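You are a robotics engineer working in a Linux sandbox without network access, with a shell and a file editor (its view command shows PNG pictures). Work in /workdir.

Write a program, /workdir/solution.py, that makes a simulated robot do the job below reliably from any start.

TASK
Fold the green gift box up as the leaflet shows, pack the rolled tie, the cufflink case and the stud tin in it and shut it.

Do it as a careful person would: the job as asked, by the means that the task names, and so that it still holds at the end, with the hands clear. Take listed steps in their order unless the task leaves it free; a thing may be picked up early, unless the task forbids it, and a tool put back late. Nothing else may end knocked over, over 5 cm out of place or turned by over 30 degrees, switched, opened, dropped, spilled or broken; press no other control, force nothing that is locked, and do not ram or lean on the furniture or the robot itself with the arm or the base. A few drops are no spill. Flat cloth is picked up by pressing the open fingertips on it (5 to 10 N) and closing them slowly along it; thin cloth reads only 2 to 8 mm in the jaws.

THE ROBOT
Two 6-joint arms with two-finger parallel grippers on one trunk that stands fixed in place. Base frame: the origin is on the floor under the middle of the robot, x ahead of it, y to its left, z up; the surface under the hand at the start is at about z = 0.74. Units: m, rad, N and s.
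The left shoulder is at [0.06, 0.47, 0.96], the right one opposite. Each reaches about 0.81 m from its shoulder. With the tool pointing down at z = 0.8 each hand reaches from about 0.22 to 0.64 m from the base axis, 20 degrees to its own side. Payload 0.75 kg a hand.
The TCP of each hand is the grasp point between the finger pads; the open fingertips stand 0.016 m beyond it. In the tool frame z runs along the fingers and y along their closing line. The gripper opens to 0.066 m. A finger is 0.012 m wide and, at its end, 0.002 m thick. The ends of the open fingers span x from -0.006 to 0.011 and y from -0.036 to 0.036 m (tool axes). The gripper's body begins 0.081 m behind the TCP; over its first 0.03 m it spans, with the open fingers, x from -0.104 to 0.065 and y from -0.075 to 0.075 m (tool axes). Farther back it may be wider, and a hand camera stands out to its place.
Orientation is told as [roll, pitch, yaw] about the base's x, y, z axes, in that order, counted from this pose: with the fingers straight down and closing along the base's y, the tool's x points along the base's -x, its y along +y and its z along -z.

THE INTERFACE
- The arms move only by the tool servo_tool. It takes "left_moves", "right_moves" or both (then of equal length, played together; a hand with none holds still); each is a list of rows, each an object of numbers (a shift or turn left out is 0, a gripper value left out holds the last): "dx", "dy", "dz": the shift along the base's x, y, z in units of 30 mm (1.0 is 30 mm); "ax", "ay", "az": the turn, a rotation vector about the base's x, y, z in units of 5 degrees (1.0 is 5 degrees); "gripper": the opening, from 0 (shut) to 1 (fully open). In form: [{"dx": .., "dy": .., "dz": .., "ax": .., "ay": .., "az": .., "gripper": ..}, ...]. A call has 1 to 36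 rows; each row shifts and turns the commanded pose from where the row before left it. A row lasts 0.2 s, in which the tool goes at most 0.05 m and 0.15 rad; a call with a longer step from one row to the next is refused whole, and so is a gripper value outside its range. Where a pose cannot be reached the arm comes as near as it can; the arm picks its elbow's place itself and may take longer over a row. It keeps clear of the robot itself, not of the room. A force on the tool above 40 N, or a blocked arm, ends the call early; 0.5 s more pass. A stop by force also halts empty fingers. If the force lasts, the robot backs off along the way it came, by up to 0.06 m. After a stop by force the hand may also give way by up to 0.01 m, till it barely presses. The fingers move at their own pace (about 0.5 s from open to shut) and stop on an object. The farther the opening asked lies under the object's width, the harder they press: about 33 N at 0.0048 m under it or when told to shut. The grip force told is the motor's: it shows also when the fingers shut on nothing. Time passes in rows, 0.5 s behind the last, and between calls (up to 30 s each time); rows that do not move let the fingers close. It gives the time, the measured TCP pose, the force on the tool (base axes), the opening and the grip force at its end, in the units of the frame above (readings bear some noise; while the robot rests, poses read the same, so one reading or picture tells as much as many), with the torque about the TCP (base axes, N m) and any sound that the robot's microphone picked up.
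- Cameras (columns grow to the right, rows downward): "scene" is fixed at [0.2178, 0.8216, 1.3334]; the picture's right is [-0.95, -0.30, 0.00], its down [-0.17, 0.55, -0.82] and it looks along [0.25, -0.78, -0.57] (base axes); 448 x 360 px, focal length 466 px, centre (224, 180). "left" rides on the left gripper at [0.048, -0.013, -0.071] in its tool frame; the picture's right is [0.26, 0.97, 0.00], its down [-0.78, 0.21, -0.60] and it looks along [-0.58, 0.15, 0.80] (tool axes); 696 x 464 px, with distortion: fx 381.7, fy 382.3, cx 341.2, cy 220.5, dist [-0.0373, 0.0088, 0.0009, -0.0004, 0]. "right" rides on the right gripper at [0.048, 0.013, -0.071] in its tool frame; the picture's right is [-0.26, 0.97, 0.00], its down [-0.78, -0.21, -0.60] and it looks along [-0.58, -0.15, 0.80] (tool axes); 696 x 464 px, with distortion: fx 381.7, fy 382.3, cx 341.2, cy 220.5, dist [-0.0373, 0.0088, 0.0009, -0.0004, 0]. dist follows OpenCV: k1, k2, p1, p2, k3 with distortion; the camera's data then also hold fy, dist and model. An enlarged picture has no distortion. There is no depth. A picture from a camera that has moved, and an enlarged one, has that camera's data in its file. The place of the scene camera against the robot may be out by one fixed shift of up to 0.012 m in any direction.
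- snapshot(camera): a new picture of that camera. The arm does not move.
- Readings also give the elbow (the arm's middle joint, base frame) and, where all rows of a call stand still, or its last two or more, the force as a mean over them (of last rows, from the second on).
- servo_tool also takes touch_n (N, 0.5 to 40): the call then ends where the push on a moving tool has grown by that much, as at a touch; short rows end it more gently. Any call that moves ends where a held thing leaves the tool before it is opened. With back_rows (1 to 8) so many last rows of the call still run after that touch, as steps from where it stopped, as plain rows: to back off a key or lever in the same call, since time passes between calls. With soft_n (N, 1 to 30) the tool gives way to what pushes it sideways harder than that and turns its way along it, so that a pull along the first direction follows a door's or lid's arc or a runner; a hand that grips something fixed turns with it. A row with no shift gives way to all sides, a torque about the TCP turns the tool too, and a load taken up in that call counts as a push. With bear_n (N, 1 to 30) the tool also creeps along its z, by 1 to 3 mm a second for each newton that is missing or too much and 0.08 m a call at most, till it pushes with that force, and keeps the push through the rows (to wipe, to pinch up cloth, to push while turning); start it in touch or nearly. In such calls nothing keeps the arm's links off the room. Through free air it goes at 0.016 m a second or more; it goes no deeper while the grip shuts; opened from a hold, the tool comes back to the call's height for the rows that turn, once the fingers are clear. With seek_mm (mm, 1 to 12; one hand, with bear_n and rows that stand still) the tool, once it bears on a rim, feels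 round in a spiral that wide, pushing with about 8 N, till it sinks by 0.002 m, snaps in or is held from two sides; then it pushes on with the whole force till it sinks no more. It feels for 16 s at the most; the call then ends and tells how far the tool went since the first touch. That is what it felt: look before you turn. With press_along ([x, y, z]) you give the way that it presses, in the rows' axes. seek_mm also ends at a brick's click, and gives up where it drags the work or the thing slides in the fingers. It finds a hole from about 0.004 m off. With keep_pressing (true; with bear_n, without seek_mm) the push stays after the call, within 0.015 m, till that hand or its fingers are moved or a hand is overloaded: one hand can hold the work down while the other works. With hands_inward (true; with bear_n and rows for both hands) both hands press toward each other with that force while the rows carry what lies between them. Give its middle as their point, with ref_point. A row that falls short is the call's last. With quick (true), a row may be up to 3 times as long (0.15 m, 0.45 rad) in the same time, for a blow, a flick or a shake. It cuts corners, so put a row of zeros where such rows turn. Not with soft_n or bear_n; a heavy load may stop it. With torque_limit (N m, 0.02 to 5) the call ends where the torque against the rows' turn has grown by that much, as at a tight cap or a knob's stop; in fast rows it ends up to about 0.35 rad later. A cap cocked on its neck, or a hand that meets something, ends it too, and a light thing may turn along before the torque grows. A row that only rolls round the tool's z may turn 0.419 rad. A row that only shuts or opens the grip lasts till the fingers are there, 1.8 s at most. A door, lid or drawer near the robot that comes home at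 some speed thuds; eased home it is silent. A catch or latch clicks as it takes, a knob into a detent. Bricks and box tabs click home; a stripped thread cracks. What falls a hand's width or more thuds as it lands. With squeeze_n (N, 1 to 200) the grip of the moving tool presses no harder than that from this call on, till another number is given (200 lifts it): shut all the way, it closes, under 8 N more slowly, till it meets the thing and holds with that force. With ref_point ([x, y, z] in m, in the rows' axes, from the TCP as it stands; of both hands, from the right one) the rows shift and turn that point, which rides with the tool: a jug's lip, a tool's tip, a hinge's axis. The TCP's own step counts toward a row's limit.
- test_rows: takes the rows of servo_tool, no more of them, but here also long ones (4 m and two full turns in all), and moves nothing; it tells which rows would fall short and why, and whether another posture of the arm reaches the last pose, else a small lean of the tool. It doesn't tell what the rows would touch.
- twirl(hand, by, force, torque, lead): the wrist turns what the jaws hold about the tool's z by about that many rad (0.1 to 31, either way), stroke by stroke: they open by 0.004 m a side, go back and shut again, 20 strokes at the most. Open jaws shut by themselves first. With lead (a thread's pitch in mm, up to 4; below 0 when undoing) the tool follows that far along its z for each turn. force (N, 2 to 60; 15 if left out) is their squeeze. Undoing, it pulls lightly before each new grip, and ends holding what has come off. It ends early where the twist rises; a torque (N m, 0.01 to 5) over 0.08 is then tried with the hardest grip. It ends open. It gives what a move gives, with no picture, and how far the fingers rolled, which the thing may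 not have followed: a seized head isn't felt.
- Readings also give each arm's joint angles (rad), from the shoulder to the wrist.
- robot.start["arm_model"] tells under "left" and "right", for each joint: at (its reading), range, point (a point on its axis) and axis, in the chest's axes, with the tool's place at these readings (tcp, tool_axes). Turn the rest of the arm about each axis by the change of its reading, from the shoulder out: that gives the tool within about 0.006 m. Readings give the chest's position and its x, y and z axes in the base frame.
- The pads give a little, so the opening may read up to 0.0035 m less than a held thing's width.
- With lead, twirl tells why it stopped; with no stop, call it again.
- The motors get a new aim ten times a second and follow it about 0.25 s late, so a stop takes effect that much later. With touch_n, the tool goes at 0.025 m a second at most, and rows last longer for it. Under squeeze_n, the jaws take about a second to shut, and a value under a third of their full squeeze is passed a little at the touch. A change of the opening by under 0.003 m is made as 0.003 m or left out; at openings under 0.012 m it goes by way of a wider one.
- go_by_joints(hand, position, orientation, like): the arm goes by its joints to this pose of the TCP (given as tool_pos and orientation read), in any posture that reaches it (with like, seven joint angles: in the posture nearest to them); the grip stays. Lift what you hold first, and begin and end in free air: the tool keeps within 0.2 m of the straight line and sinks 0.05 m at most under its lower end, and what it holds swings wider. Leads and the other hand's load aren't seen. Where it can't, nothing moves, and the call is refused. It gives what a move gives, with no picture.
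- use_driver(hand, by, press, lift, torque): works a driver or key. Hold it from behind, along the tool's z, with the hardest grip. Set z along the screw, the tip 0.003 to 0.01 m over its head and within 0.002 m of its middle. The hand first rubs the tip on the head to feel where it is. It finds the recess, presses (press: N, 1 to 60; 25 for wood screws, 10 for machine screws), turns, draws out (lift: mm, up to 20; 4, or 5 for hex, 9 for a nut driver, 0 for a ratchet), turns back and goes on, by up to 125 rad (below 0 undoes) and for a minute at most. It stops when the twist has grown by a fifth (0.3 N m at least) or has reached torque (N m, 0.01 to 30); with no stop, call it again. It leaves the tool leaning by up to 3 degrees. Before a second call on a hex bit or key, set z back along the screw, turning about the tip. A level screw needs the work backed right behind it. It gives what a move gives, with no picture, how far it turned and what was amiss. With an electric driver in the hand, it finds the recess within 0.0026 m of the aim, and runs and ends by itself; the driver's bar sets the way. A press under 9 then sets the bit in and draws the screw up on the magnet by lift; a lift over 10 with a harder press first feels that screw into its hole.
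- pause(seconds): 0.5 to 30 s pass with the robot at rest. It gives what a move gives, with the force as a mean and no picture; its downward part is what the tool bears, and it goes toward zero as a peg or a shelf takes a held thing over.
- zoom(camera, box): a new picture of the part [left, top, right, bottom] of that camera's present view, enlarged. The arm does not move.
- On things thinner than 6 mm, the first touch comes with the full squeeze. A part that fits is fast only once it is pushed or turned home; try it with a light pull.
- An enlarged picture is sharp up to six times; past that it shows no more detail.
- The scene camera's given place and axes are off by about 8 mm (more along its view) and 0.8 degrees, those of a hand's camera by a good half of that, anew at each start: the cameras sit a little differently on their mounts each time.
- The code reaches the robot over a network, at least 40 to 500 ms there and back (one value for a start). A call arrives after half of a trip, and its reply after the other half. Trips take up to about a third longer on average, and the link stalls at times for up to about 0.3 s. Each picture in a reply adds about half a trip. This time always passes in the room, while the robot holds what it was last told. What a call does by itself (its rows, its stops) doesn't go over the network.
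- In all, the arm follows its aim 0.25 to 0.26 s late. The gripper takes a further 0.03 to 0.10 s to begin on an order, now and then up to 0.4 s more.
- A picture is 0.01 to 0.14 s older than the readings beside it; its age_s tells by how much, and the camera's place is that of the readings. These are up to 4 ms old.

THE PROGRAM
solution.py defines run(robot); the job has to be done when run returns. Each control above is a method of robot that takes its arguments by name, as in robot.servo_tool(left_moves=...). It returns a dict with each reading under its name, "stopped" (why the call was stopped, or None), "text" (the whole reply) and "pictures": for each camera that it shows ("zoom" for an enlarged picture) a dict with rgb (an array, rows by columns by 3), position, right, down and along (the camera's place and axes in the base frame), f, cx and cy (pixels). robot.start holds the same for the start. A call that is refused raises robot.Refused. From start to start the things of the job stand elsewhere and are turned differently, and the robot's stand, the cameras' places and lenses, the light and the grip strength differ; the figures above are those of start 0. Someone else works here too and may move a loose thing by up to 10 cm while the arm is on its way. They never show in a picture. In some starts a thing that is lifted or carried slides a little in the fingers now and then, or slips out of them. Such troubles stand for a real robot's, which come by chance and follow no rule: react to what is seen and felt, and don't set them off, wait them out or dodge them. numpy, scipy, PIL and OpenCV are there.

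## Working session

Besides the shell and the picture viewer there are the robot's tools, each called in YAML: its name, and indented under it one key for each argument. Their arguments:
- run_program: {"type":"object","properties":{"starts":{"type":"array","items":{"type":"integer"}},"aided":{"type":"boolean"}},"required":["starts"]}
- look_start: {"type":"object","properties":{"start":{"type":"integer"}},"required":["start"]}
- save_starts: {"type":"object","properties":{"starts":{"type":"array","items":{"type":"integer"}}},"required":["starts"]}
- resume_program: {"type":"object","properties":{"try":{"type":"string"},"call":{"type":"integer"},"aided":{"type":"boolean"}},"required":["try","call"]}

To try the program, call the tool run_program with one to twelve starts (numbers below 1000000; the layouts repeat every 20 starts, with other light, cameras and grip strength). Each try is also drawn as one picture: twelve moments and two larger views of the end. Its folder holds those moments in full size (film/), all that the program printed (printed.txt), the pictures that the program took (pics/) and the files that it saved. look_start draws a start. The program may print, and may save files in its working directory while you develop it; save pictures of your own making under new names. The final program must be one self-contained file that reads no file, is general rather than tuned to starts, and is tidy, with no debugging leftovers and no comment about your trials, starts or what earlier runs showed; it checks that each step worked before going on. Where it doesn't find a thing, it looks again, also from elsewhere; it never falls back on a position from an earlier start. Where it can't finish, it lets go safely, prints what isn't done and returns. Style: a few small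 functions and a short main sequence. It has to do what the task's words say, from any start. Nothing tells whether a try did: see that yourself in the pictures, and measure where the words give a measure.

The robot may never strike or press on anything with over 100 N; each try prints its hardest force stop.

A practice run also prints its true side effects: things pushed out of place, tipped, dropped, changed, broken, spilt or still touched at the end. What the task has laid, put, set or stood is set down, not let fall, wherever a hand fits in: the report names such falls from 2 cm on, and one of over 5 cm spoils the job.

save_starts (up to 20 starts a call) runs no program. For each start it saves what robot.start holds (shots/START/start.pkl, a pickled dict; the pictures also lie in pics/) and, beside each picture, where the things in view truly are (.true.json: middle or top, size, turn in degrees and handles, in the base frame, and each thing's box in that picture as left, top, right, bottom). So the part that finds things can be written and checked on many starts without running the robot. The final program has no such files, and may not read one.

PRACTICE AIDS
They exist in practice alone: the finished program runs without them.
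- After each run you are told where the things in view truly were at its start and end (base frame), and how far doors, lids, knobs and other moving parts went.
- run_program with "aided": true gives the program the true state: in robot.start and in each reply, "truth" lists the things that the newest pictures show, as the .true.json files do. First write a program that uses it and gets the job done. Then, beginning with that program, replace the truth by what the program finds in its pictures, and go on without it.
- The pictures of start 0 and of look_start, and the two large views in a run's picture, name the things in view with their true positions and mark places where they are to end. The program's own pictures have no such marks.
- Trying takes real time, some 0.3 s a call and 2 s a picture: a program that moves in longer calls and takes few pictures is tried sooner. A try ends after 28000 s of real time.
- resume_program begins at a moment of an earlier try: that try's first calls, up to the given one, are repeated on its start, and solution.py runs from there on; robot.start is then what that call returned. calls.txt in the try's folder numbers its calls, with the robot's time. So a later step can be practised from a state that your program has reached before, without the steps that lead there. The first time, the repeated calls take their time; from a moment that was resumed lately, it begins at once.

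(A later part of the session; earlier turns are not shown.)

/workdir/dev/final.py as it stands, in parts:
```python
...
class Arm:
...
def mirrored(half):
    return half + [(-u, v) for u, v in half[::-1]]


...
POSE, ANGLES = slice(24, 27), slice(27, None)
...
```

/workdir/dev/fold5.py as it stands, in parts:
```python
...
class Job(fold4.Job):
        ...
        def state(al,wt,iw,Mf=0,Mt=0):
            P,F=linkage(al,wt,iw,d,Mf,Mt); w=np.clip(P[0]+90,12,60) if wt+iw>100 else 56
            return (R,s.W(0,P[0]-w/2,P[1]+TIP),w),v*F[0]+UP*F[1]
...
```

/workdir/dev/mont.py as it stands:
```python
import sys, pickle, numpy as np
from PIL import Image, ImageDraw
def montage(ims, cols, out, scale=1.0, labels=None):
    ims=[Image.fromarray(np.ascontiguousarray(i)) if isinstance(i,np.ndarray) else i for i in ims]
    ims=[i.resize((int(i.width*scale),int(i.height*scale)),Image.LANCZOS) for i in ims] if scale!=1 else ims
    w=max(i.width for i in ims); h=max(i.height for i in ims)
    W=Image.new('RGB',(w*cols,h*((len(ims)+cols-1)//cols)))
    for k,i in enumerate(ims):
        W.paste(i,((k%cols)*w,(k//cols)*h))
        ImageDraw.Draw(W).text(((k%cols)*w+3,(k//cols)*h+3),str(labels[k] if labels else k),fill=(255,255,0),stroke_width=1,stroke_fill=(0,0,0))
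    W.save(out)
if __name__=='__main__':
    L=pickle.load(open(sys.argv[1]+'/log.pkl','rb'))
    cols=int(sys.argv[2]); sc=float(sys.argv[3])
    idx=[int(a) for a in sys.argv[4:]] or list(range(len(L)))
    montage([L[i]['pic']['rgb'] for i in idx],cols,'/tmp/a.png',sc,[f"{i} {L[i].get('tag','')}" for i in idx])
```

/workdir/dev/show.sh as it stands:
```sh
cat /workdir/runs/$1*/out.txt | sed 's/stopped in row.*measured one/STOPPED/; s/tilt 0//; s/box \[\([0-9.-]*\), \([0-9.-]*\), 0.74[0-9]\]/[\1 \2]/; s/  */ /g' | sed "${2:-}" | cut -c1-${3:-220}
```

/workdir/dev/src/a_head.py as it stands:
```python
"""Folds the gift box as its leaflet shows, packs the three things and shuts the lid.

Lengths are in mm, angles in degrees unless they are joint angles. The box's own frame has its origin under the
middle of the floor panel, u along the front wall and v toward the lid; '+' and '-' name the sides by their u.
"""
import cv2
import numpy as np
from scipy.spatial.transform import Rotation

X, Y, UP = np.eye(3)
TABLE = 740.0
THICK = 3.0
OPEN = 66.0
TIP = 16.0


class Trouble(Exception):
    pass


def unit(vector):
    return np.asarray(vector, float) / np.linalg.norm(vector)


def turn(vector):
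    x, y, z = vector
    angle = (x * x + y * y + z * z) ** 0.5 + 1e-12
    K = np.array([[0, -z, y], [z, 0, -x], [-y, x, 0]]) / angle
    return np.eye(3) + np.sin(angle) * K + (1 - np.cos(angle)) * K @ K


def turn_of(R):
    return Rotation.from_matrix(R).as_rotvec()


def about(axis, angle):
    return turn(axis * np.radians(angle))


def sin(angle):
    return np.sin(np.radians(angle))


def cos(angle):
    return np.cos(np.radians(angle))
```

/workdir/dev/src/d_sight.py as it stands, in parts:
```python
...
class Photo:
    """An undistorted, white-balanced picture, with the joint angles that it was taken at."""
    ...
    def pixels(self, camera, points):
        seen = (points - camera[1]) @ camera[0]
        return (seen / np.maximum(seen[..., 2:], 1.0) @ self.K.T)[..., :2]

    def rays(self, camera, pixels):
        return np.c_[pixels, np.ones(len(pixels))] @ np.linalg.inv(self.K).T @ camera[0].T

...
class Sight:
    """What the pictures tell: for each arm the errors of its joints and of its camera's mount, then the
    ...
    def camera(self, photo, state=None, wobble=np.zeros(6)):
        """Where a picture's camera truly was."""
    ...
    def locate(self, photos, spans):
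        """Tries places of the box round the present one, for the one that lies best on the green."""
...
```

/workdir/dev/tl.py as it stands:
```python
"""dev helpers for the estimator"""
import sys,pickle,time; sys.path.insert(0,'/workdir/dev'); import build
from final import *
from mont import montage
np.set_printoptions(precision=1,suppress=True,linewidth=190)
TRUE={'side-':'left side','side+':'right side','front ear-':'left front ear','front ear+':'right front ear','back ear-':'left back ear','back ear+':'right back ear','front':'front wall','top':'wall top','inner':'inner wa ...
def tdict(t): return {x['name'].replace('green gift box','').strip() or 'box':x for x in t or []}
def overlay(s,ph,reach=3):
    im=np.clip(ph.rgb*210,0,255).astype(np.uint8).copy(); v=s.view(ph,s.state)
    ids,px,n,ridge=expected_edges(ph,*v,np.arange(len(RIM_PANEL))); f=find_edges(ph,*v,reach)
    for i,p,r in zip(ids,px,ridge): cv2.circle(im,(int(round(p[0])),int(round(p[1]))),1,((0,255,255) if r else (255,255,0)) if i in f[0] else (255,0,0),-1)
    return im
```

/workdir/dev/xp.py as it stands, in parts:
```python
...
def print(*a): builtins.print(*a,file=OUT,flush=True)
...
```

```bash
cd /workdir; sh dev/show.sh 042 '' 200 | tail -8; tail -5 runs/042*/printed.txt; ls -d runs/04[1-4]*; sh dev/show.sh 041 '' 220 | tail -24;  sh dev/show.sh 044 '' 220 | head -5; tail -3 runs/044*/calls.txt; sh dev/show.sh 063 '' 130 | cut -c1-75
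```

```text
STOP [ -3.2 179.2 6.6] [ -3.2 179.2 6.6] w 0.0 g 0 F [-0.1 -0.5 1.8] STOPPED | [0.349 0.034] 0.0 LS=83.8 RS=80.8 LFe=-36.2 LBe=-36.3 RBe=-22.0 
flip 1 2.701713510840037 99
ear fear- [-75.4 -47.5 28.3] [-81.2 -45.1 28.5] w 6.3 g 1 F [-3.4 -9.1 2. ] | [0.351 0.035] 1.0 LS=81.4 LFe=153.8 LBe=-36.2 RBe=-22.0 
== fear- t=641.6 [0.35 0.035] 0.0 LS=81.4 LFe=79.7 LBe=-36.2 | r-plate 8 finger; r-card 19 finger/fear-;
flip -1 99 2.1121376194886037
ear fear+ [ 76.8 -46.2 44.9] [ 82. -43.9 44.7] w 5.7 g 3 F [-12.1 -12.4 0.7] | [0.347 0.036] 0.0 RS=75.8 RFe=149.0 LBe=-36.0 RBe=-21.8 
STOP [ 71.6 -52.9 29.4] [ 75.9 -50.2 29.1] w 5.1 g 2 F [-14.8 -17.6 1.5] STOPPED | [0.348 0.036] 0.0 tilt 2 RS=79.3 RFe=143.2 LBe=-36.0 RBe=-21.8 Lid=2.0 
== fear+ t=663.3 [0.348 0.036] 0.0 tilt 2 RS=79.3 RFe=143.2 LBe=-36.0 RBe=-21.8 Lid=2.0 | r-card 18 finger/fear+;
    if p0[2]<TABLE+high-10: s.follow(arm,[(R0,np.r_[p0[:2],TABLE+high],arm.grip)],pace=20)
                            ~~~~~~~~^^^^^^^^^^^^^^^^^^^^^^^^^^^^^^^^^^^^^^^^^^^^^^^^^^^^^^
  File "/workdir/dev/motion.py", line 120, in follow
    raise Trouble('a pose is out of reach')
motion.Trouble: a pose is out of reach
runs/041_start18
runs/042_start18
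runs/043_start18
runs/044_start18
lift [-101. -51. 22.2] [-91.4 -50.9 22.9] w 9.6 g 8 F [-15.2 -2.5 -3.8] | [0.417 0.052] 9.0 LS=28.7 RS=81.8 RFe=-31.2 RBe=-31.7 
lift [-88.5 -49.4 36.1] [-84.6 -49.4 36.5] w 4.0 g 9 F [-9.4 0.5 1.5] | [0.418 0.052] 9.0 LS=51.8 RS=81.8 RFe=-31.2 RBe=-31.7 
PRY side- w 38.9 4.0 F [-9.4 -0.8 1.5] [ 4.5 4.9 20. ] [0.418 0.052] 9.0 LS=51.8 RS=81.8 RFe=-31.2 RBe=-31.7
== pried t=484.4 [0.418 0.052] 9.0 LS=24.5 RS=81.8 RFe=-31.2 RBe=-31.7 | r-plate 17 rail; hands 18 rail/rail; l-card 19 finger/side+;
arc 90 [-89.3 -58. 37.8] [-23.4 -58.2 41.5] w 66.0 g 0 F [-15.6 -13.3 0.7] | [0.424 0.049] 10.0 LS=85.2 RS=81.8 RBe=-31.7 
arc 165 [-54.2 -56.8 19.2] [ 11.7 -56.3 22.3] w 66.0 g 0 F [-18.9 -19.3 25.3] | [0.425 0.049] 10.0 LS=150.6 RS=81.8 LFe=-39.2 RFe=-31.2 LBe=-39.1 RBe=-31.7 
== side- t=524.2 [0.425 0.049] 10.0 LS=82.2 RS=81.8 LFe=-31.0 LBe=-31.1 RBe=-31.7 | hands 11 d405/cam; r-card 19 finger/side-;
== dragged -105 [-99.8 -11.3] t=558.2 [0.326 0.032] 0.0 LS=81.2 RS=81.6 LFe=-30.8 RFe=-31.2 LBe=-31.0 RBe=-31.6 | r-leaf 11 finger; r-card 1 finger/fear-;
== dragged 55 [25.7 8.6] t=579.5 [0.356 0.037] -1.0 LS=81.2 RS=81.6 LFe=-30.8 RFe=-31.2 LBe=-31.0 RBe=-31.6 | l-card 12 finger/side+;
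== dragged 55 [-7.4 3.2] t=593.0 [0.347 0.04] -1.0 LS=81.2 RS=81.6 LFe=-30.8 LBe=-31.0 RBe=-31.6 | 
== brought t=593.0 [0.347 0.04] -1.0 LS=81.2 RS=81.6 LFe=-30.8 LBe=-31.0 RBe=-31.6 | 
flip 1 2.7228597470415474 99
gripped [-102.5 -114.7 30.2] [ -78.1 -114.5 30.2] w 24.4 g 0 F [-5.4 -9.4 2.1] | [0.352 0.036] -1.0 LS=81.2 LFe=-7.8 LBe=-31.0 
ear fear- [-75.8 -48. 28.8] [-80.8 -45.9 28.8] w 5.4 g 2 F [ -6. -14.3 2.8] | [0.352 0.036] -1.0 LS=80.4 LFe=152.3 LBe=-31.0 RBe=-31.6 
== fear- t=625.5 [0.352 0.036] -1.0 LS=80.2 LFe=81.7 LBe=-31.0 | r-plate 8 finger; r-card 20 finger/fear-;
flip -1 99 2.1276252050540627
ear fear+ [ 76.2 -48.8 36.4] [ 82.3 -46.4 36.1] w 6.5 g 0 F [-12.5 -14.6 1.8] | [0.352 0.036] -1.0 RS=80.4 RFe=149.5 LBe=-30.9 RBe=-31.6 
== fear+ t=646.1 [0.352 0.036] -1.0 RS=80.3 LFe=78.7 RFe=80.9 LBe=-30.9 | 
flip 1 2.5255334765203847 99
ear bear- [-81.1 45.1 29.1] [-76.4 47. 29. ] w 5.0 g 1 F [-6.6 10.4 1.8] | [0.355 0.038] -1.0 LS=83.4 RS=80.4 LFe=78.7 RFe=77.3 LBe=153.8 
== bear- t=695.1 box [0.355, 0.037, 0.759] -1.0 tilt 7 LS=76.9 RS=80.4 LFe=78.6 RFe=77.2 LBe=105.3 FW=-2.0 WT=3.9 IW=4.9 BW=-1.6 Lid=-0.6 | l-plate 15 finger;
flip -1 99 1.9530921682654958
ear bear+ [81.2 43.6 32.4] [76. 45.7 32.7] w 5.6 g 2 F [-1.8 0.6 2.6] | [0.36 0.04] -2.0 LS=66.9 RS=82.4 LFe=78.2 RFe=76.9 LBe=79.5 RBe=148.0 FW=-1.6 WT=0.6 IW=0.7 
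== bear+ t=717.0 [0.36 0.04] -2.0 LS=66.9 RS=81.3 LFe=78.2 RFe=76.9 LBe=79.5 RBe=78.6 FW=-1.3 IW=0.6 | r-card 16 finger/inner;
== dragged 55 [-12.8 -43.8] t=750.4 [0.352 -0.005] -1.0 LS=68.4 RS=81.3 LFe=78.1 RFe=76.8 LBe=67.6 RBe=75.9 | l-card -1 finger/bear-;
== brought t=750.4 [0.352 -0.005] -1.0 LS=68.4 RS=81.3 LFe=78.1 RFe=76.8 LBe=67.6 RBe=75.9 | 
pushed [ 0.7 -181.4 1.3] [ 1.1 -115.6 5.4] w 66.0 g 1 F [-11. -23.4 5.6] | [0.353 -0.004] -1.0 LS=68.4 RS=81.3 LFe=78.1 RFe=76.8 LBe=67.6 RBe=75.9 
arc 5 [ 1.2 -181.1 5.9] [ 1.3 -115.2 9. ] w 66.0 g 1 F [ -1.6 -12.3 -8.1] | [0.353 -0.003] -1.0 LS=68.4 RS=81.3 LFe=78.1 RFe=76.8 LBe=67.6 RBe=75.9 FW=1.6 WT=1.1 IW=0.8 
arc 10 [ 1.6 -179.3 16.7] [ 1.7 -113.3 20. ] w 66.0 g 1 F [ -2.5 -13. -6.9] | [0.353 -0.003] -1.0 LS=68.4 RS=81.3 LFe=78.1 RFe=76.8 LBe=67.6 RBe=75.9 FW=2.8 WT=6.3 IW=5.9 
362 848.9 s servo_tool
363 855.6 s servo_tool
364 855.9 s zoom
pinned [-1.4 1.4 2.8] [-1.4 1.4 2.8] w 0.0 g 16 F [-3.4 -8.1 27.5] | [0.342
touched [ 1.9 270.2 26.4] [ 1.9 270.2 26.4] w 0.0 g 16 F [-2. 2.4 -5.3] | [
lift 29 1 [ 1.1 252.9 73.1] [ 1.1 252.9 73.1] w 0.0 g 15 F [-2.7 1.3 -7. ] 
lift 42 3 [ 1.1 224.4 114.2] [ 1.1 224.4 114.2] w 0.0 g 16 F [-1.7 0.9 -7.8
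lift 55 4 [ 0.4 186.6 146. ] [ 0.4 186.6 146. ] w 0.0 g 15 F [-1.4 0.6 -7.6
lift 67 6 [ 1. 143.1 166.3] [ 1. 143.1 166.3] w 0.0 g 15 F [-8. 7.2 -1.1] |
lift 80 8 [ 0.6 95.4 176.4] [ 0.6 95.4 176.4] w 0.0 g 15 F [-8.4 8.7 -0.7] 
== raised t=1400.0 [0.343 -0.011] 0.0 LS=90.8 RS=91.4 LBe=96.1 WT=83.7 IW=9
calls 23
pinned [ -1.4 -81.1 51. ] [ -1.4 -81.1 51. ] w 0.0 g 16 F [-7.2 -6.7 15.3] 
touched [ -0.5 250.5 71.5] [ -0.5 250.5 71.5] w 0.0 g 15 F [-7.8 4. 4.2] | 
lift 40 2 [ 0.8 228.8 106.7] [ 0.8 228.8 106.7] w 0.0 g 15 F [-1.4 1.1 -6.6
lift 50 3 [ 0.3 201.2 135.3] [ 0.3 201.2 135.3] w 0.0 g 15 F [-1.1 1.8 -8.1
lift 60 5 [ 0.5 169.1 157.2] [ 0.5 169.1 157.2] w 0.0 g 16 F [-1.4 2. -6.3]
lift 70 6 [ 0. 133.8 169.1] [ 0. 133.8 169.1] w 0.0 g 15 F [-8.1 7.3 -1.6] 
lift 80 8 [ -0. 96.9 176.2] [ -0. 96.9 176.2] w 0.0 g 15 F [-8.1 8.5 -0.7] 
(90, 10, 135) [ 0.7 66.1 176. ] [ 0.7 66.1 176. ] w 0.0 g 15 F [-7.5 9.6 -1
(90, 25, 118) [ 0.6 33.7 159.3] [ 0.6 33.7 159.3] w 0.0 g 15 F [-7. 9.7 1.7
(90, 42, 105) [ 0.1 14.7 128.7] [ 0.1 14.7 128.7] w 0.0 g 15 F [-7.4 9.3 2.
aside [ -0.7 -114.7 66.1] [ -0.7 -114.7 66.1] w 0.0 g 15 F [ 6.7 7.1 -5.6] 
(90, 55, 100) [ -0.4 0.8 107.7] [ -0.4 0.8 107.7] w 0.0 g 15 F [-5.3 9. 3.9
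(89, 71, 100) [ -0.4 -10.2 85.9] [ -0.4 -10.2 85.9] w 0.0 g 16 F [-6.2 8.7 
(-95, 65) [ 1.5 -96.3 63.6] [ 1.5 -96.3 63.6] w 0.0 g 16 F [-8.1 -9.3 1.5] 
(-82, 58) [ 1.9 -85.2 53.9] [ 1.9 -85.2 53.9] w 0.0 g 16 F [ -5. -11.5 0.5]
(-68, 55) [ 0.1 -67.6 55.4] [ 0.1 -67.6 55.4] w 0.0 g 16 F [ -5.8 -10.6 0.3
80 [ 2.5 -15.6 80.8] [ 2.5 -15.6 80.8] w 0.0 g 16 F [-2.3 8.1 15.2] | [0.34
away [ -2.2 -115.2 114.6] [ -2.2 -115.2 114.6] w 0.0 g 15 F [ 6.9 7.5 -4.2]
90 [ -0.8 -14.5 50.9] [ -0.8 -14.5 50.9] w 0.0 g 16 F [-5.9 9.4 4.2] | [0.3
up [-1.4 -9.7 67.2] [-1.4 -9.7 67.2] w 0.0 g 15 F [ 5.2 -7.4 -6.4] | [0.345
up [ 1.4 7.3 121.1] [ 1.4 7.3 121.1] w 0.0 g 15 F [ 6.5 -9.9 -4.4] | [0.345
== shut t=1475.5 [0.345 -0.014] -1.0 LS=90.7 RS=91.4 LBe=90.7 FW=89.4 WT=83
== later t=1475.5 [0.345 -0.014] -1.0 LS=90.7 RS=91.4 LBe=90.7 FW=89.4 WT=8
```

save_starts:
  starts: [20,21,22,23,24,25,26,27,28,29,30,31,32,33,34,35,36,37,38,39]

```text
shots/20: start.pkl, pics/000_scene.true.json, pics/000_right.true.json, pics/000_left.true.json
shots/21: start.pkl, pics/000_scene.true.json, pics/000_right.true.json, pics/000_left.true.json
shots/22: start.pkl, pics/000_scene.true.json, pics/000_right.true.json, pics/000_left.true.json
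shots/23: start.pkl, pics/000_scene.true.json, pics/000_right.true.json, pics/000_left.true.json
shots/24: start.pkl, pics/000_scene.true.json, pics/000_right.true.json, pics/000_left.true.json
shots/25: start.pkl, pics/000_scene.true.json, pics/000_right.true.json, pics/000_left.true.json
shots/26: start.pkl, pics/000_scene.true.json, pics/000_right.true.json, pics/000_left.true.json
shots/27: start.pkl, pics/000_scene.true.json, pics/000_right.true.json, pics/000_left.true.json
shots/28: start.pkl, pics/000_scene.true.json, pics/000_right.true.json, pics/000_left.true.json
shots/29: start.pkl, pics/000_scene.true.json, pics/000_right.true.json, pics/000_left.true.json
shots/30: start.pkl, pics/000_scene.true.json, pics/000_right.true.json, pics/000_left.true.json
shots/31: start.pkl, pics/000_scene.true.json, pics/000_right.true.json, pics/000_left.true.json
shots/32: start.pkl, pics/000_scene.true.json, pics/000_right.true.json, pics/000_left.true.json
shots/33: start.pkl, pics/000_scene.true.json, pics/000_right.true.json, pics/000_left.true.json
shots/34: start.pkl, pics/000_scene.true.json, pics/000_right.true.json, pics/000_left.true.json
shots/35: start.pkl, pics/000_scene.true.json, pics/000_right.true.json, pics/000_left.true.json
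shots/36: start.pkl, pics/000_scene.true.json, pics/000_right.true.json, pics/000_left.true.json
shots/37: start.pkl, pics/000_scene.true.json, pics/000_right.true.json, pics/000_left.true.json
shots/38: start.pkl, pics/000_scene.true.json, pics/000_right.true.json, pics/000_left.true.json
shots/39: start.pkl, pics/000_scene.true.json, pics/000_right.true.json, pics/000_left.true.json
```

```bash
cd /workdir; cat > dev/t3.py <<'EOF'
from tl import *
import json
ims=[];lab=[]; sizes={}
for s in range(40):
    S=pickle.load(open(f'shots/{s}/start.pkl','rb'))
    for c in ('right','left'):
        ph=None
        for t in json.load(open(f'shots/{s}/pics/000_{c}.true.json'))['things']:
            if t['name'] in ('rolled tie','cufflink case','stud tin'):
                sizes.setdefault(t['name'],set()).add(tuple(t['size']))
                if c=='right':
                    ph=ph or Photo(S['pictures'][c]); b=[v for k,v in t.items() if 'box' in k][0]; x,y=int((b[0]+b[2])/2),int((b[1]+b[3])/2)
                    im=np.clip(ph.rgb*210,0,255).astype(np.uint8); im=cv2.copyMakeBorder(im,50,50,50,50,0)[y:y+100,x:x+100]
                    if im.shape==(100,100,3): ims.append(im); lab.append(s)
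print(sizes); print(t); montage(ims,14,'/tmp/a.png',1.2,lab)
EOF
python3 dev/t3.py
```

```text
Traceback (most recent call last):
  File "/workdir/dev/t3.py", line 12, in <module>
    ph=ph or Photo(S['pictures'][c]); b=[v for k,v in t.items() if 'box' in k][0]; x,y=int((b[0]+b[2])/2),int((b[1]+b[3])/2)
                                        ~~~~~~~~~~~~~~~~~~~~~~~~~~~~~~~~~~~~~~^^^
IndexError: list index out of range
```

View /tmp/a.png

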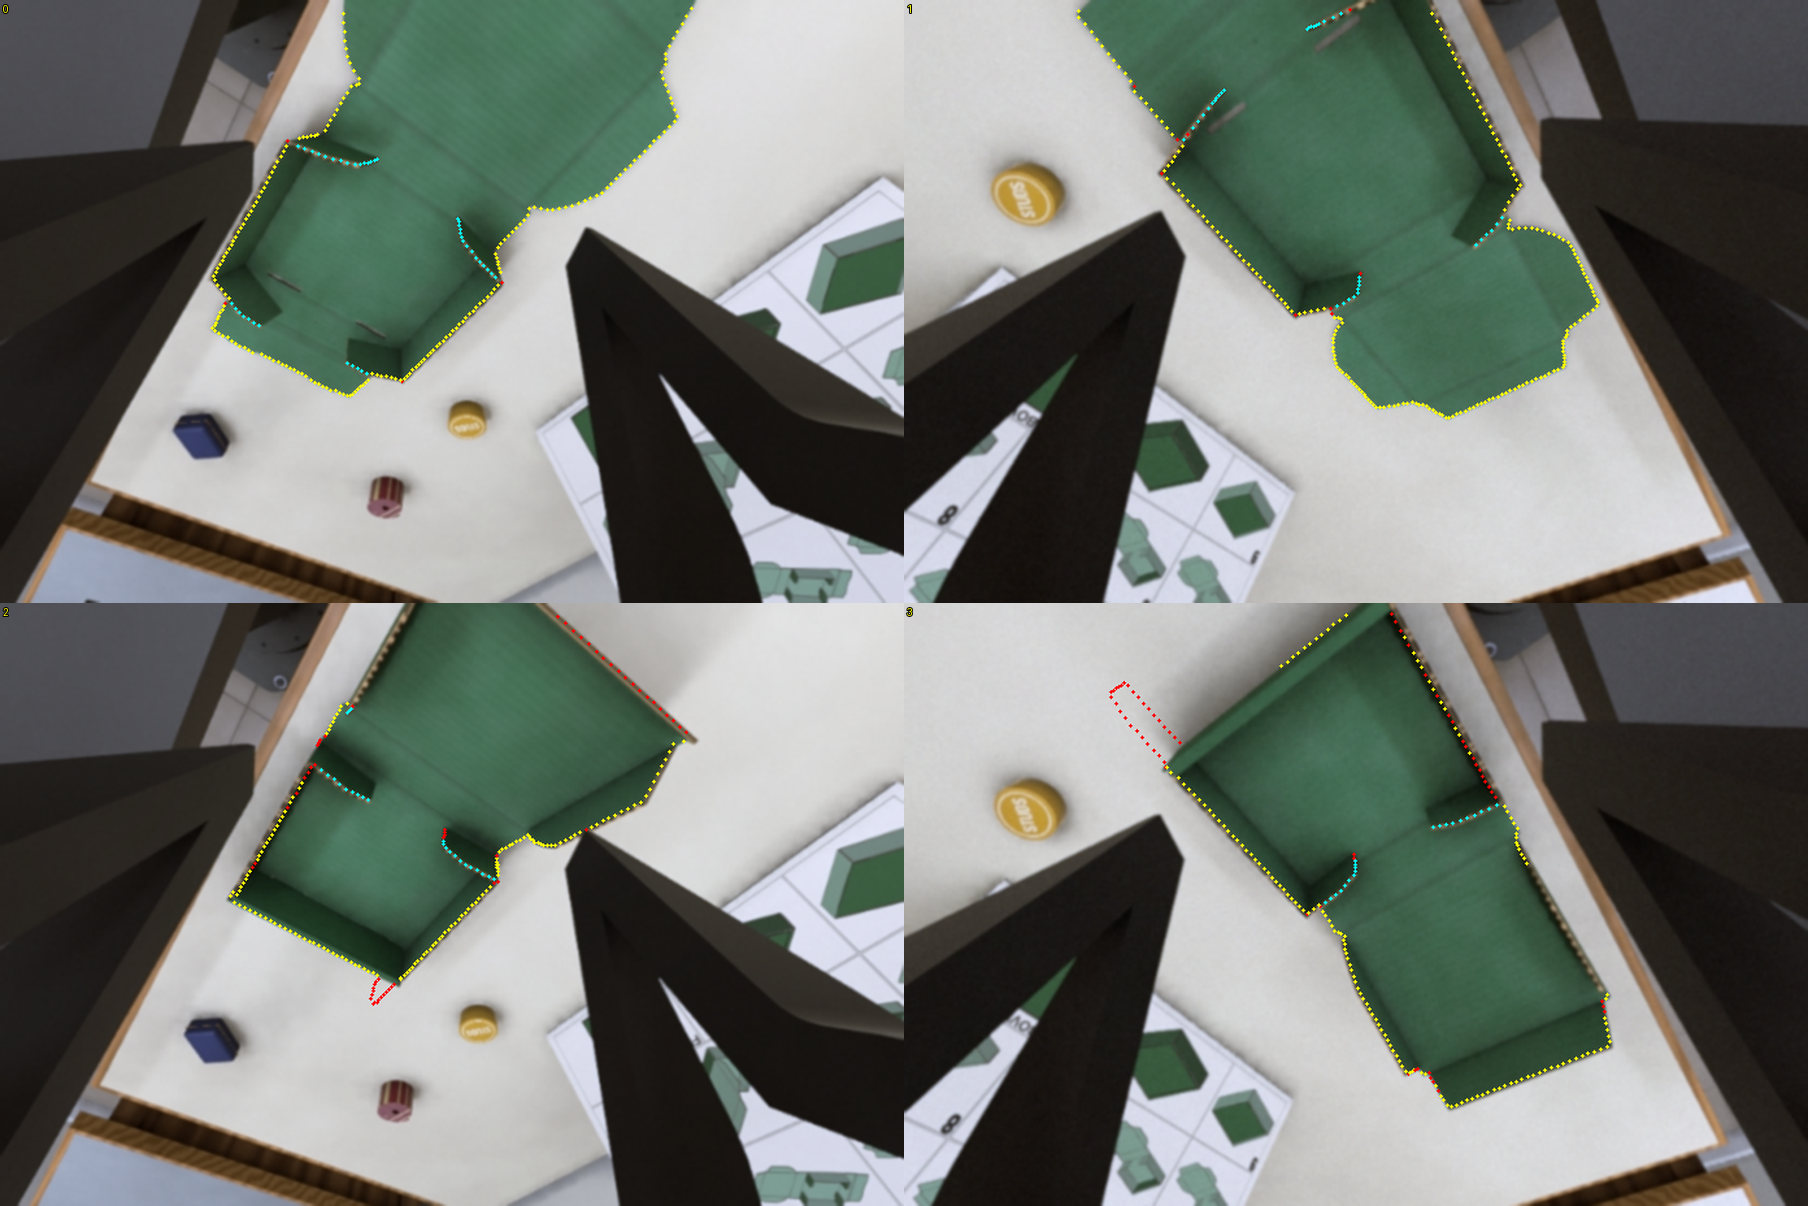

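```bash
cd /workdir; python3 -c "
import json; print(json.load(open('shots/0/pics/000_right.true.json'))['things'][:2])"; sed -i "s/if 'box' in k\]/if isinstance(v,list) and len(v)==4]/" dev/t3.py; python3 dev/t3.py
```

```text
[{'name': 'green gift box', 'centre': [0.409, 0.108, 0.741], 'size': [0.183, 0.163, 0.003], 'yaw': 32.0, 'tilt': 0, 'foot_top_z': [0.74, 0.743], 'box': [482, -26, 711, 155]}, {'name': 'rolled tie', 'centre': [0.506, -0.207, 0.757], 'size': [0.05, 0.05, 0.034], 'yaw': 26.0, 'tilt': 0, 'foot_top_z': [0.74, 0.774], 'box': [280, 179, 325, 234]}]Traceback (most recent call last):
  File "/workdir/dev/t3.py", line 12, in <module>
    ph=ph or Photo(S['pictures'][c]); b=[v for k,v in t.items() if isinstance(v,list) and len(v)==4][0]; x,y=int((b[0]+b[2])/2),int((b[1]+b[3])/2)
                                        ~~~~~~~~~~~~~~~~~~~~~~~~~~~~~~~~~~~~~~~~~~~~~~~~~~~~~~~~~~~~^^^
IndexError: list index out of range
```

View /tmp/a.png

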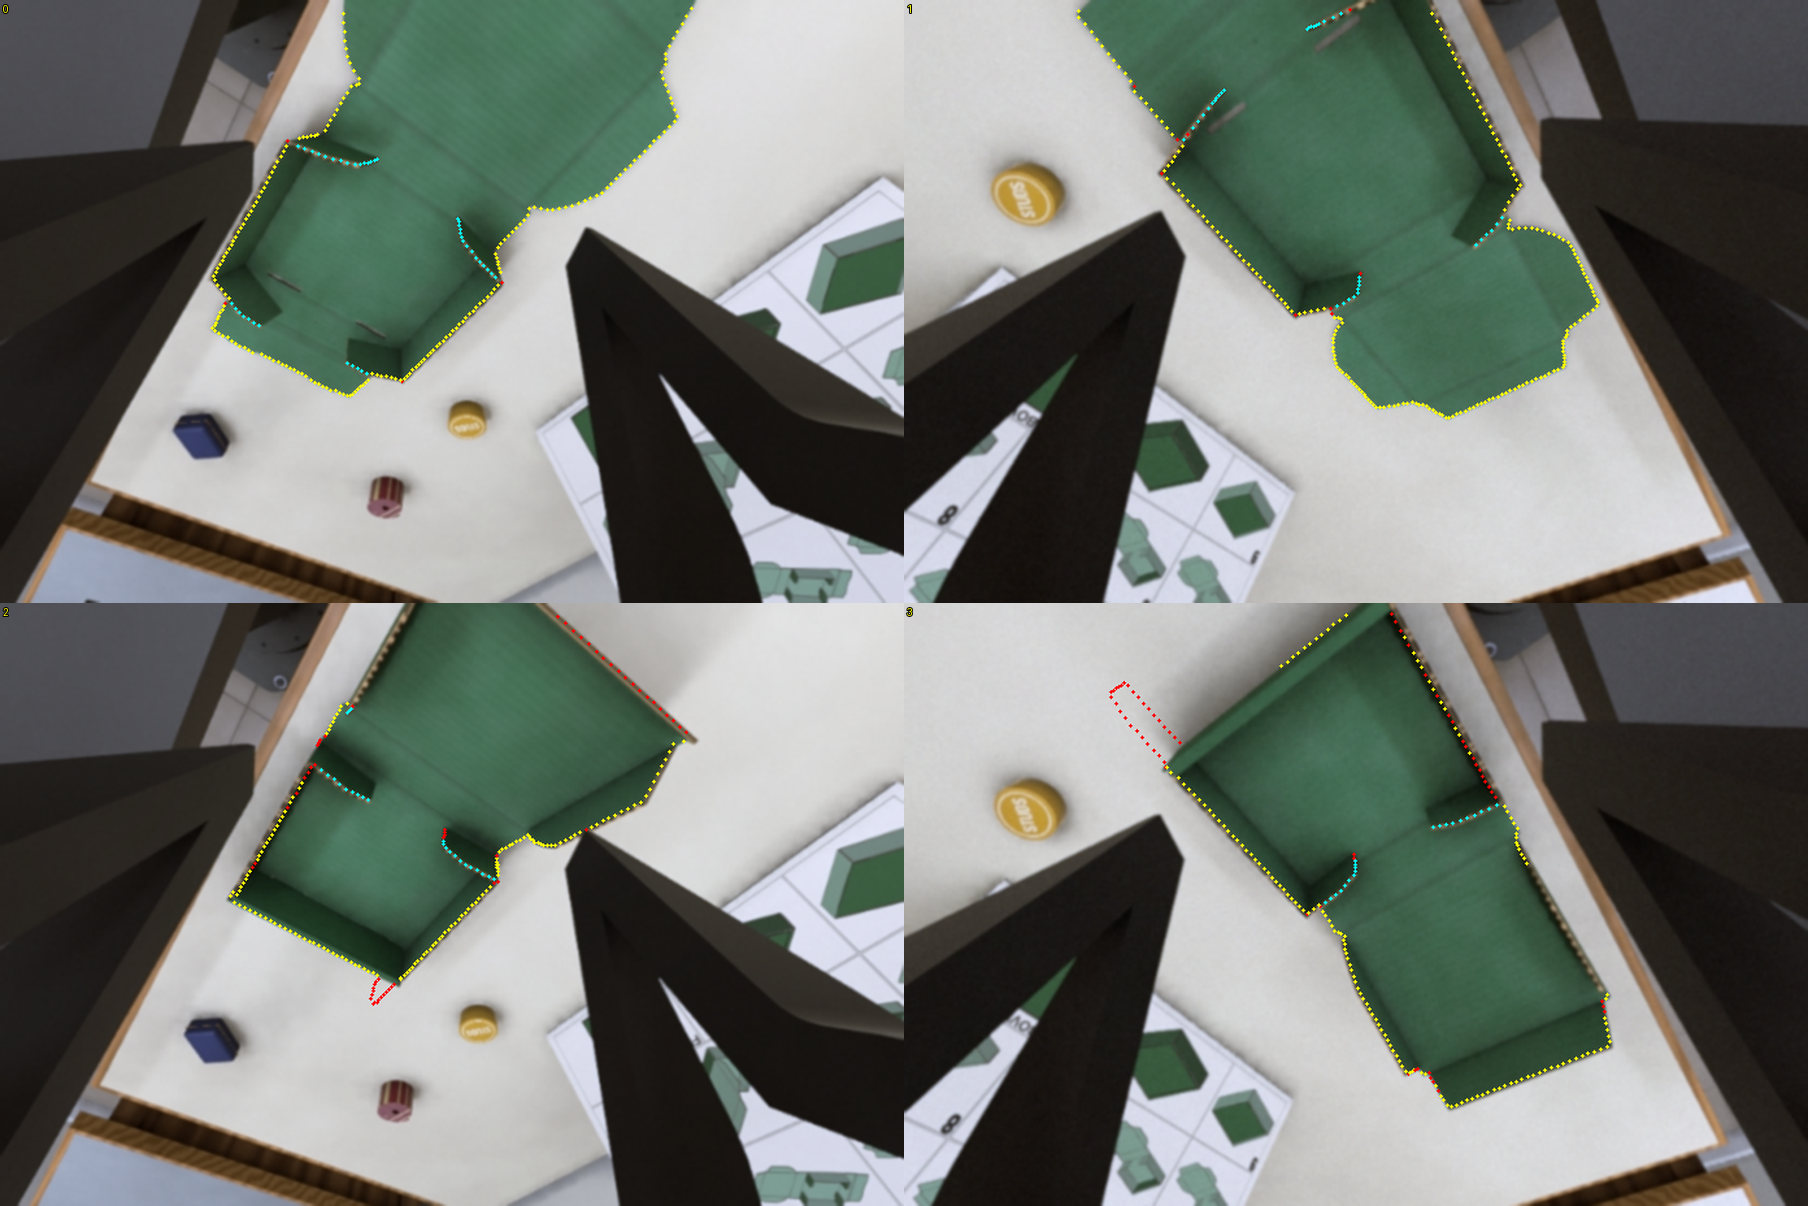

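```bash
cd /workdir; sed -i "s/if c=='right':/if c=='right' and 'box' in t:/" dev/t3.py; python3 dev/t3.py
```

```text
{'rolled tie': {(0.05, 0.05, 0.034)}, 'cufflink case': {(0.062, 0.044, 0.026)}, 'stud tin': {(0.046, 0.046, 0.022)}}
{'name': 'green gift box right back ear', 'centre': [0.547, 0.123, 0.741], 'handles': [[0.538, 0.142, 0.741]], 'moves': 'turns', 'axis': [0.97, 0.22, 0.0], 'pivot': [0.554, 0.097, 0.741], 'now': 0.0, 'shut_open': [90.0, 0.0], 'box': [351, 195, 406, 228]}
```

View /tmp/a.png

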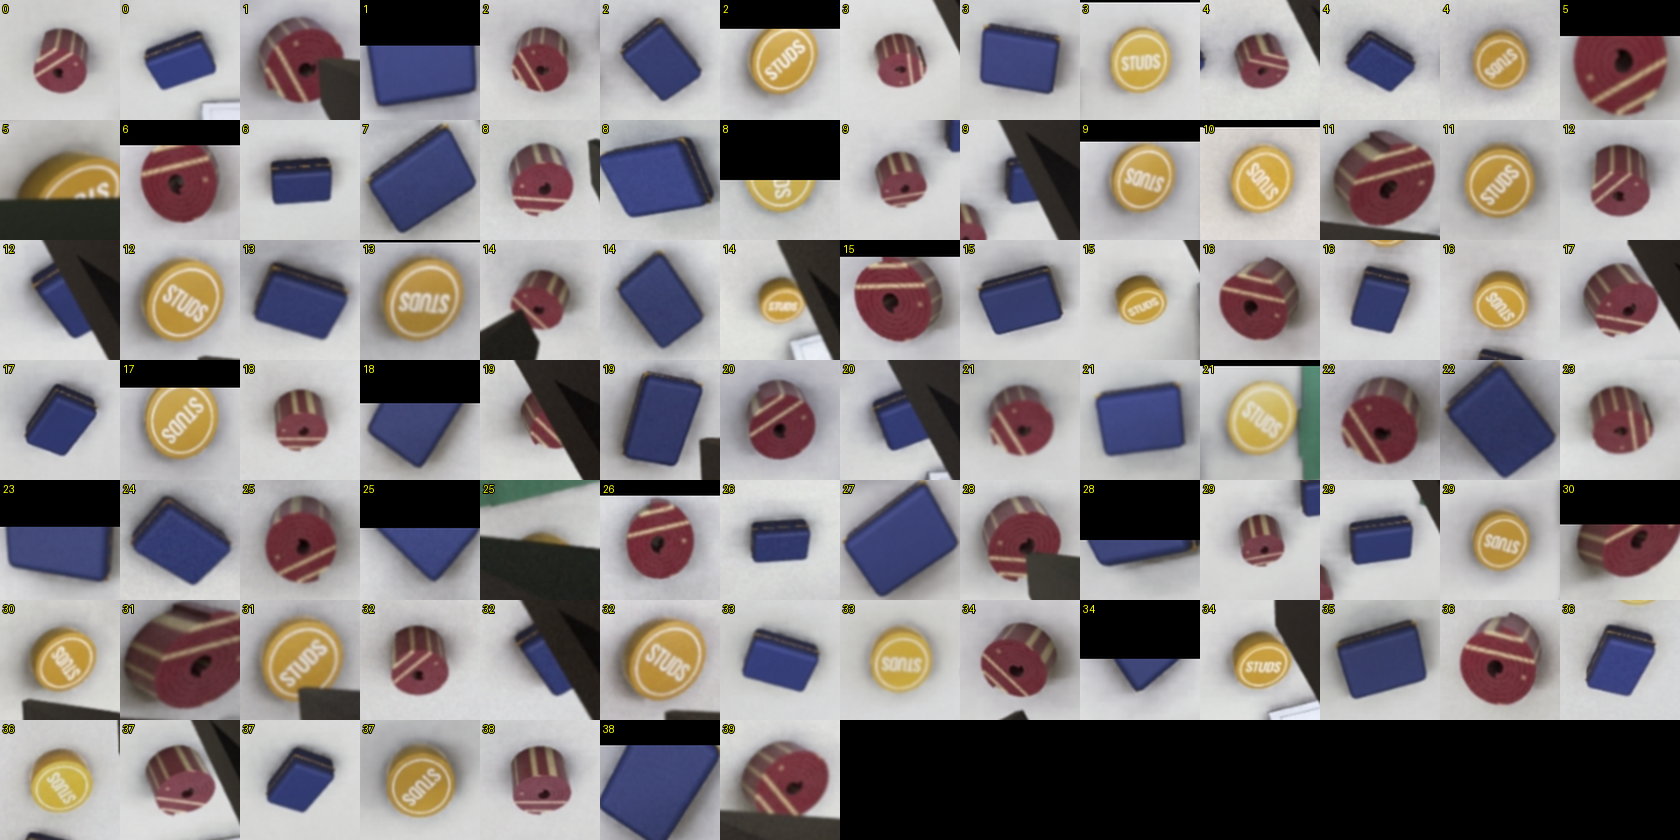

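```bash
cd /workdir/dev/src; cat > e_things.py <<'EOF'
# ---------------------------------------------------------------- seeing the things

def ring(radius):
    return [(radius * cos(a), radius * sin(a)) for a in range(0, 360, 20)]


Thing = namedtuple('Thing', 'name outline width height colour berth')
TIE = Thing('rolled tie', ring(25), 50, 34, lambda r, g, b: (r > 1.3 * g + 0.05) & (b > 0.85 * g), (42, 28))
CASE = Thing('cufflink case', mirrored([(29, -22), (31, -20), (31, 20), (29, 22)]), 44, 26,
             lambda r, g, b: b > 1.3 * np.maximum(r, g) + 0.025, (-34, 26))
TIN = Thing('stud tin', ring(23), 46, 22, lambda r, g, b: (b < 0.65 * g) & (r > g) & (r > 0.45), (0, -32))
THINGS = TIE, CASE, TIN


def overlap(a, b):
    common = cv2.intersectConvexConvex(a, b)[0]
    return common / (cv2.contourArea(a) + cv2.contourArea(b) - common)


def find_thing(thing, photo, camera):
    """The patch of the thing's colour that has its shape best: (how well, the middle of its foot, its yaw)."""
    mask = thing.colour(*np.moveaxis(photo.rgb, 2, 0)).astype(np.uint8)
    mask = cv2.morphologyEx(cv2.morphologyEx(mask, cv2.MORPH_OPEN, np.ones((2, 2))), cv2.MORPH_CLOSE, np.ones((9, 9)))
    body = np.array([(x, y, z) for x, y in thing.outline for z in (0, thing.height)])
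    best = 0, None, None
    for patch in cv2.findContours(mask, cv2.RETR_EXTERNAL, cv2.CHAIN_APPROX_SIMPLE)[0]:
        seen = cv2.convexHull(patch).astype(np.float32)
        if cv2.contourArea(seen) < 300:
            continue
        for yaw in range(0, 180 if thing is CASE else 1, 3):
            foot = ground_under(photo, camera, seen, thing.height / 2)
            if not (190 < foot[0] < 760 and abs(foot[1]) < 560):
                break
            silhouette = lambda: cv2.convexHull(photo.pixels(camera, foot + body @ about(UP, yaw).T).astype(np.float32))
            foot = 2 * foot - ground_under(photo, camera, silhouette(), thing.height / 2)
            best = max(best, (overlap(seen, silhouette()), foot, yaw), key=lambda found: found[0])
    return best


def ground_under(photo, camera, polygon, height):
    """The spot of the table under the point, at that height, which shows in the middle of a polygon."""
    m = cv2.moments(polygon)
    ray = photo.rays(camera, [[m['m10'] / m['m00'], m['m01'] / m['m00']]])[0]
    return camera[1] + ray * (TABLE + height - camera[1][2]) / min(ray[2], -1e-3) - UP * height
EOF
sed -i 's/^import cv2$/from collections import namedtuple\n\nimport cv2/' a_head.py; cd /workdir; cat > dev/t4.py <<'EOF'
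from tl import *
import json
P=np.load('dev/true_poses.npy')
for s in range(40):
    S=pickle.load(open(f'shots/{s}/start.pkl','rb')); arms=[Arm(a,S) for a in ('left','right')]; sg=Sight(arms)
    T={}
    for c in ('scene','right','left'): T.update(tdict(json.load(open(f'shots/{s}/pics/000_{c}.true.json'))['things']))
    ph=[Photo(S['pictures'][c]) for c in ('scene','right','left')]; out=[]
    for th in THINGS:
        sc,foot,yaw=find_thing(th,ph[1],ph[1].given)
        out.append('%.2f'%sc+(' %s %s'%((foot[:2]-1000*np.array(T[th.name]['centre'][:2])).round(),round((yaw-T[th.name]['yaw']+90)%180-90) if th is CASE else '') if sc>0.5 and th.name in T else ''))
    res=[]
    for sub in (ph[:1],ph):
        sg.state[POSE]=400,100,0; sg.locate(sub,(200,260,60)); res.append((sg.state[POSE]-[P[s%20][0]*1000,P[s%20][1]*1000,np.degrees(P[s%20][2])]).round())
    print(s,*res,' | '.join(out))
EOF
time python3 dev/t4.py
```

```text
0 [ 1. 12. -0.] [ 1.  2. -0.] 0.73 [ 2. -7.]  | 0.75 [  8. -13.] -13 | 0.00
1 [-3. 25.  2.] [-3.  5.  2.] 0.70 [21.  9.]  | 0.57 [23.  8.] -28 | 0.00
2 [-11.  14.  -1.] [-11.   4.  -1.] 0.66 [12.  9.]  | 0.77 [ 6. 12.] -4 | 0.85 [3. 7.] 
3 [ 5.  7. -1.] [ 5.  7. -1.] 0.74 [ 7. 19.]  | 0.82 [-2. 19.] 5 | 0.90 [-1. 20.] 
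4 [-15.  -5.  -2.] [-15.  -5.  -2.] 0.74 [ 3. -4.]  | 0.69 [ 1. -4.] -15 | 0.75 [1. 0.] 
5 [12.  6. -1.] [22. 16. -1.] 0.72 [-9.  5.]  | 0.00 | 0.46
6 [ 27. -12.   1.] [ 17. -12.  -3.] 0.81 [ 12. -15.]  | 0.78 [ 24. -23.] 1 | 0.00
7 [  7. -11.   1.] [ -3. -11.   1.] 0.00 | 0.84 [ 5. -3.] 1 | 0.00
8 [-3.  3.  0.] [-3.  3.  0.] 0.65 [ 2. -1.]  | 0.77 [-8.  1.] 5 | 0.46
9 [ 0. -9. -1.] [ 0. -9. -1.] 0.68 [-2. -5.]  | 0.22 | 0.82 [-2. -9.] 
10 [25.  7. -3.] [15.  7. -3.] 0.00 | 0.00 | 0.93 [-5. 11.] 
11 [ 8. 15.  1.] [ 8. 25. -3.] 0.78 [16. 24.]  | 0.07 | 0.92 [ 6. 14.] 
12 [-2.  1.  2.] [-12.  11.  -2.] 0.82 [ 10. -12.]  | 0.34 | 0.85 [  7. -10.] 
13 [13.  7.  1.] [ 3.  7. -3.] 0.00 | 0.68 [-3. -4.] 14 | 0.80 [-0.  1.] 
14 [ 4. 58.  0.] [-16.  18.   0.] 0.68 [3. 0.]  | 0.81 [-1. -4.] -4 | 0.67 [-10.  -0.] 
15 [18. 25.  0.] [ 8. 15.  0.] 0.80 [ 27. -24.]  | 0.77 [ 33. -14.] -4 | 0.81 [22. -2.] 
16 [-36.  -3.  -1.] [-36.  -3.  -1.] 0.70 [-10.  15.]  | 0.68 [-10.  11.] 6 | 0.81 [-9. 15.] 
17 [ -4. -17.  -1.] [  6. -17.  -1.] 0.75 [-19. -14.]  | 0.71 [ -0. -11.] 12 | 0.86 [-11. -20.] 
18 [ 3. 14. -3.] [ 3.  4. -3.] 0.72 [-11.   4.]  | 0.50 | 0.00
19 [ 2. 25. -1.] [-8. 15. -1.] 0.28 | 0.82 [ 8. 15.] 4 | 0.19
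20 [-9.  2. -0.] [-9.  2.  4.] 0.75 [11. -2.]  | 0.45 | 0.00
21 [-23.   5.   2.] [-13.  -5.   2.] 0.68 [31. 11.]  | 0.82 [21. 12.] 2 | 0.65 [28. 12.] 
22 [-11. -26.  -1.] [-1. -6. -1.] 0.71 [1. 7.]  | 0.82 [-4. 11.] -1 | 0.32
23 [-5.  7. -1.] [ 5.  7. -1.] 0.77 [ 2. 20.]  | 0.53 [ 0. 15.] 29 | 0.31
24 [5. 5. 2.] [5. 5. 2.] 0.00 | 0.75 [ 2. -6.] -9 | 0.09
25 [22. -4. -1.] [22.  6. -1.] 0.75 [-4.  9.]  | 0.33 | 0.43
26 [-13.  -2.   1.] [ -3. -12.  -3.] 0.87 [ 16. -16.]  | 0.78 [ 30. -26.] 7 | 0.19
27 [ 7. -1.  1.] [-3. -1.  1.] 0.00 | 0.85 [-3.  1.] 1 | 0.00
28 [-3. -7.  0.] [ 7. 13. -4.] 0.66 [2. 3.]  | 0.18 | 0.40
29 [ 0.  1. -1.] [10.  1. -1.] 0.74 [-1. -3.]  | 0.75 [-4. -4.] 13 | 0.81 [ -1. -10.] 
30 [5. 7. 1.] [-5. -3. -3.] 0.54 [19.  6.]  | 0.00 | 0.79 [9. 3.] 
31 [-12.   5.  -3.] [-2.  5. -3.] 0.83 [13. 14.]  | 0.00 | 0.86 [5. 8.] 
32 [-2. -9. -2.] [-2. -9. -2.] 0.80 [ 6. -4.]  | 0.26 | 0.81 [ 1. -4.] 
33 [23. -3.  1.] [13.  7.  1.] 0.00 | 0.70 [ -7. -12.] 8 | 0.82 [-7. -8.] 
34 [-6. 18.  0.] [-16.   8.   0.] 0.76 [ 0. -5.]  | 0.15 | 0.82 [-8.  8.] 
35 [-2. -5.  0.] [-12.  -5.   0.] 0.00 | 0.78 [ 10. -17.] 5 | 0.00
36 [-6. 47. -1.] [-6. 27.  3.] 0.79 [-12.  17.]  | 0.66 [-9.  9.] 9 | 0.85 [-8. 14.] 
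37 [-14. -17.  -1.] [ -4. -17.  -1.] 0.69 [ -4. -16.]  | 0.75 [ 17. -10.] 15 | 0.84 [  9. -21.] 
38 [ -7. -16.   1.] [ 3. -6.  1.] 0.76 [ 4. -3.]  | 0.72 [1. 9.] -9 | 0.00
39 [-18. -15.  -1.] [-18. -15.  -1.] 0.72 [20. 18.]  | 0.00 | 0.00
real	2m47.581s
user	2m30.143s
sys	0m27.964s
```

```bash
cd /workdir; cat > dev/t5.py <<'EOF'
from tl import *
S=pickle.load(open('shots/18/start.pkl','rb')); arms=[Arm(s,S) for s in ('left','right')]; ims=[]; lab=[]
s=Sight(arms); s.state,s.doubt=pickle.load(open('/tmp/cal18.pkl','rb'))
true={TIE.name:(572,-323),CASE.name:(317,-360),TIN.name:(565,-128)}
def crop(ph,cam,th,foot,yaw):
    im=np.clip(ph.rgb*210,0,255).astype(np.uint8).copy(); body=np.array([(x,y,z) for x,y in th.outline for z in (0,th.height)])
    h=cv2.convexHull(ph.pixels(cam,foot+body@about(UP,yaw).T).astype(np.float32)); c=h.mean((0,1)).astype(int)
    m=th.colour(*np.moveaxis(ph.rgb,2,0)); im2=im.copy(); im2[m]=(0,255,0)
    out=[]
    for i in (im,im2):
        i=cv2.resize(cv2.copyMakeBorder(i,45,45,45,45,0)[c[1]:c[1]+90,c[0]:c[0]+90],None,fx=2,fy=2); cv2.polylines(i,[((h-c+45+.25)*2).round().astype(int)],True,(255,0,255),1); out.append(i)
    return out
for l in pickle.load(open('runs/064_start18/log.pkl','rb')):
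    a=arms[l['cam']=='right']; a.q=l['q'][a.side]; ph=Photo(l['pic'],a); cam=s.camera(ph)
    for th in THINGS:
        sc,foot,yaw=find_thing(th,ph,cam)
        if sc>0.3: print(th.name,'%.2f'%sc,foot[:2]-true[th.name],yaw); ims+=crop(ph,cam,th,foot,yaw); lab+=['%.2f'%sc]*2
montage(ims[:40],10,'/tmp/a.png',1,lab)
EOF
python3 dev/t5.py
```

```text
cufflink case 0.59 [  2.6 -10.9] 111
stud tin 0.70 [ 5.4 -2.7] 0
rolled tie 0.56 [-0.4  1.5] 0
cufflink case 0.63 [ 0.7 -7.7] 111
stud tin 0.75 [ 4.  -1.3] 0
rolled tie 0.44 [-6.  10.5] 0
stud tin 0.70 [ 6.2 -1.9] 0
rolled tie 0.36 [1.3 9.4] 0
cufflink case 0.56 [ -0.6 -17.5] 102
stud tin 0.77 [3.8 1. ] 0
rolled tie 0.48 [ 3.9 -2.5] 0
cufflink case 0.58 [  2.6 -10.3] 108
stud tin 0.68 [ 4.5 -1.9] 0
stud tin 0.79 [1.7 1. ] 0
stud tin 0.80 [1.3 1.6] 0
stud tin 0.71 [4.9 0.4] 0
stud tin 0.80 [1.2 1.2] 0
```

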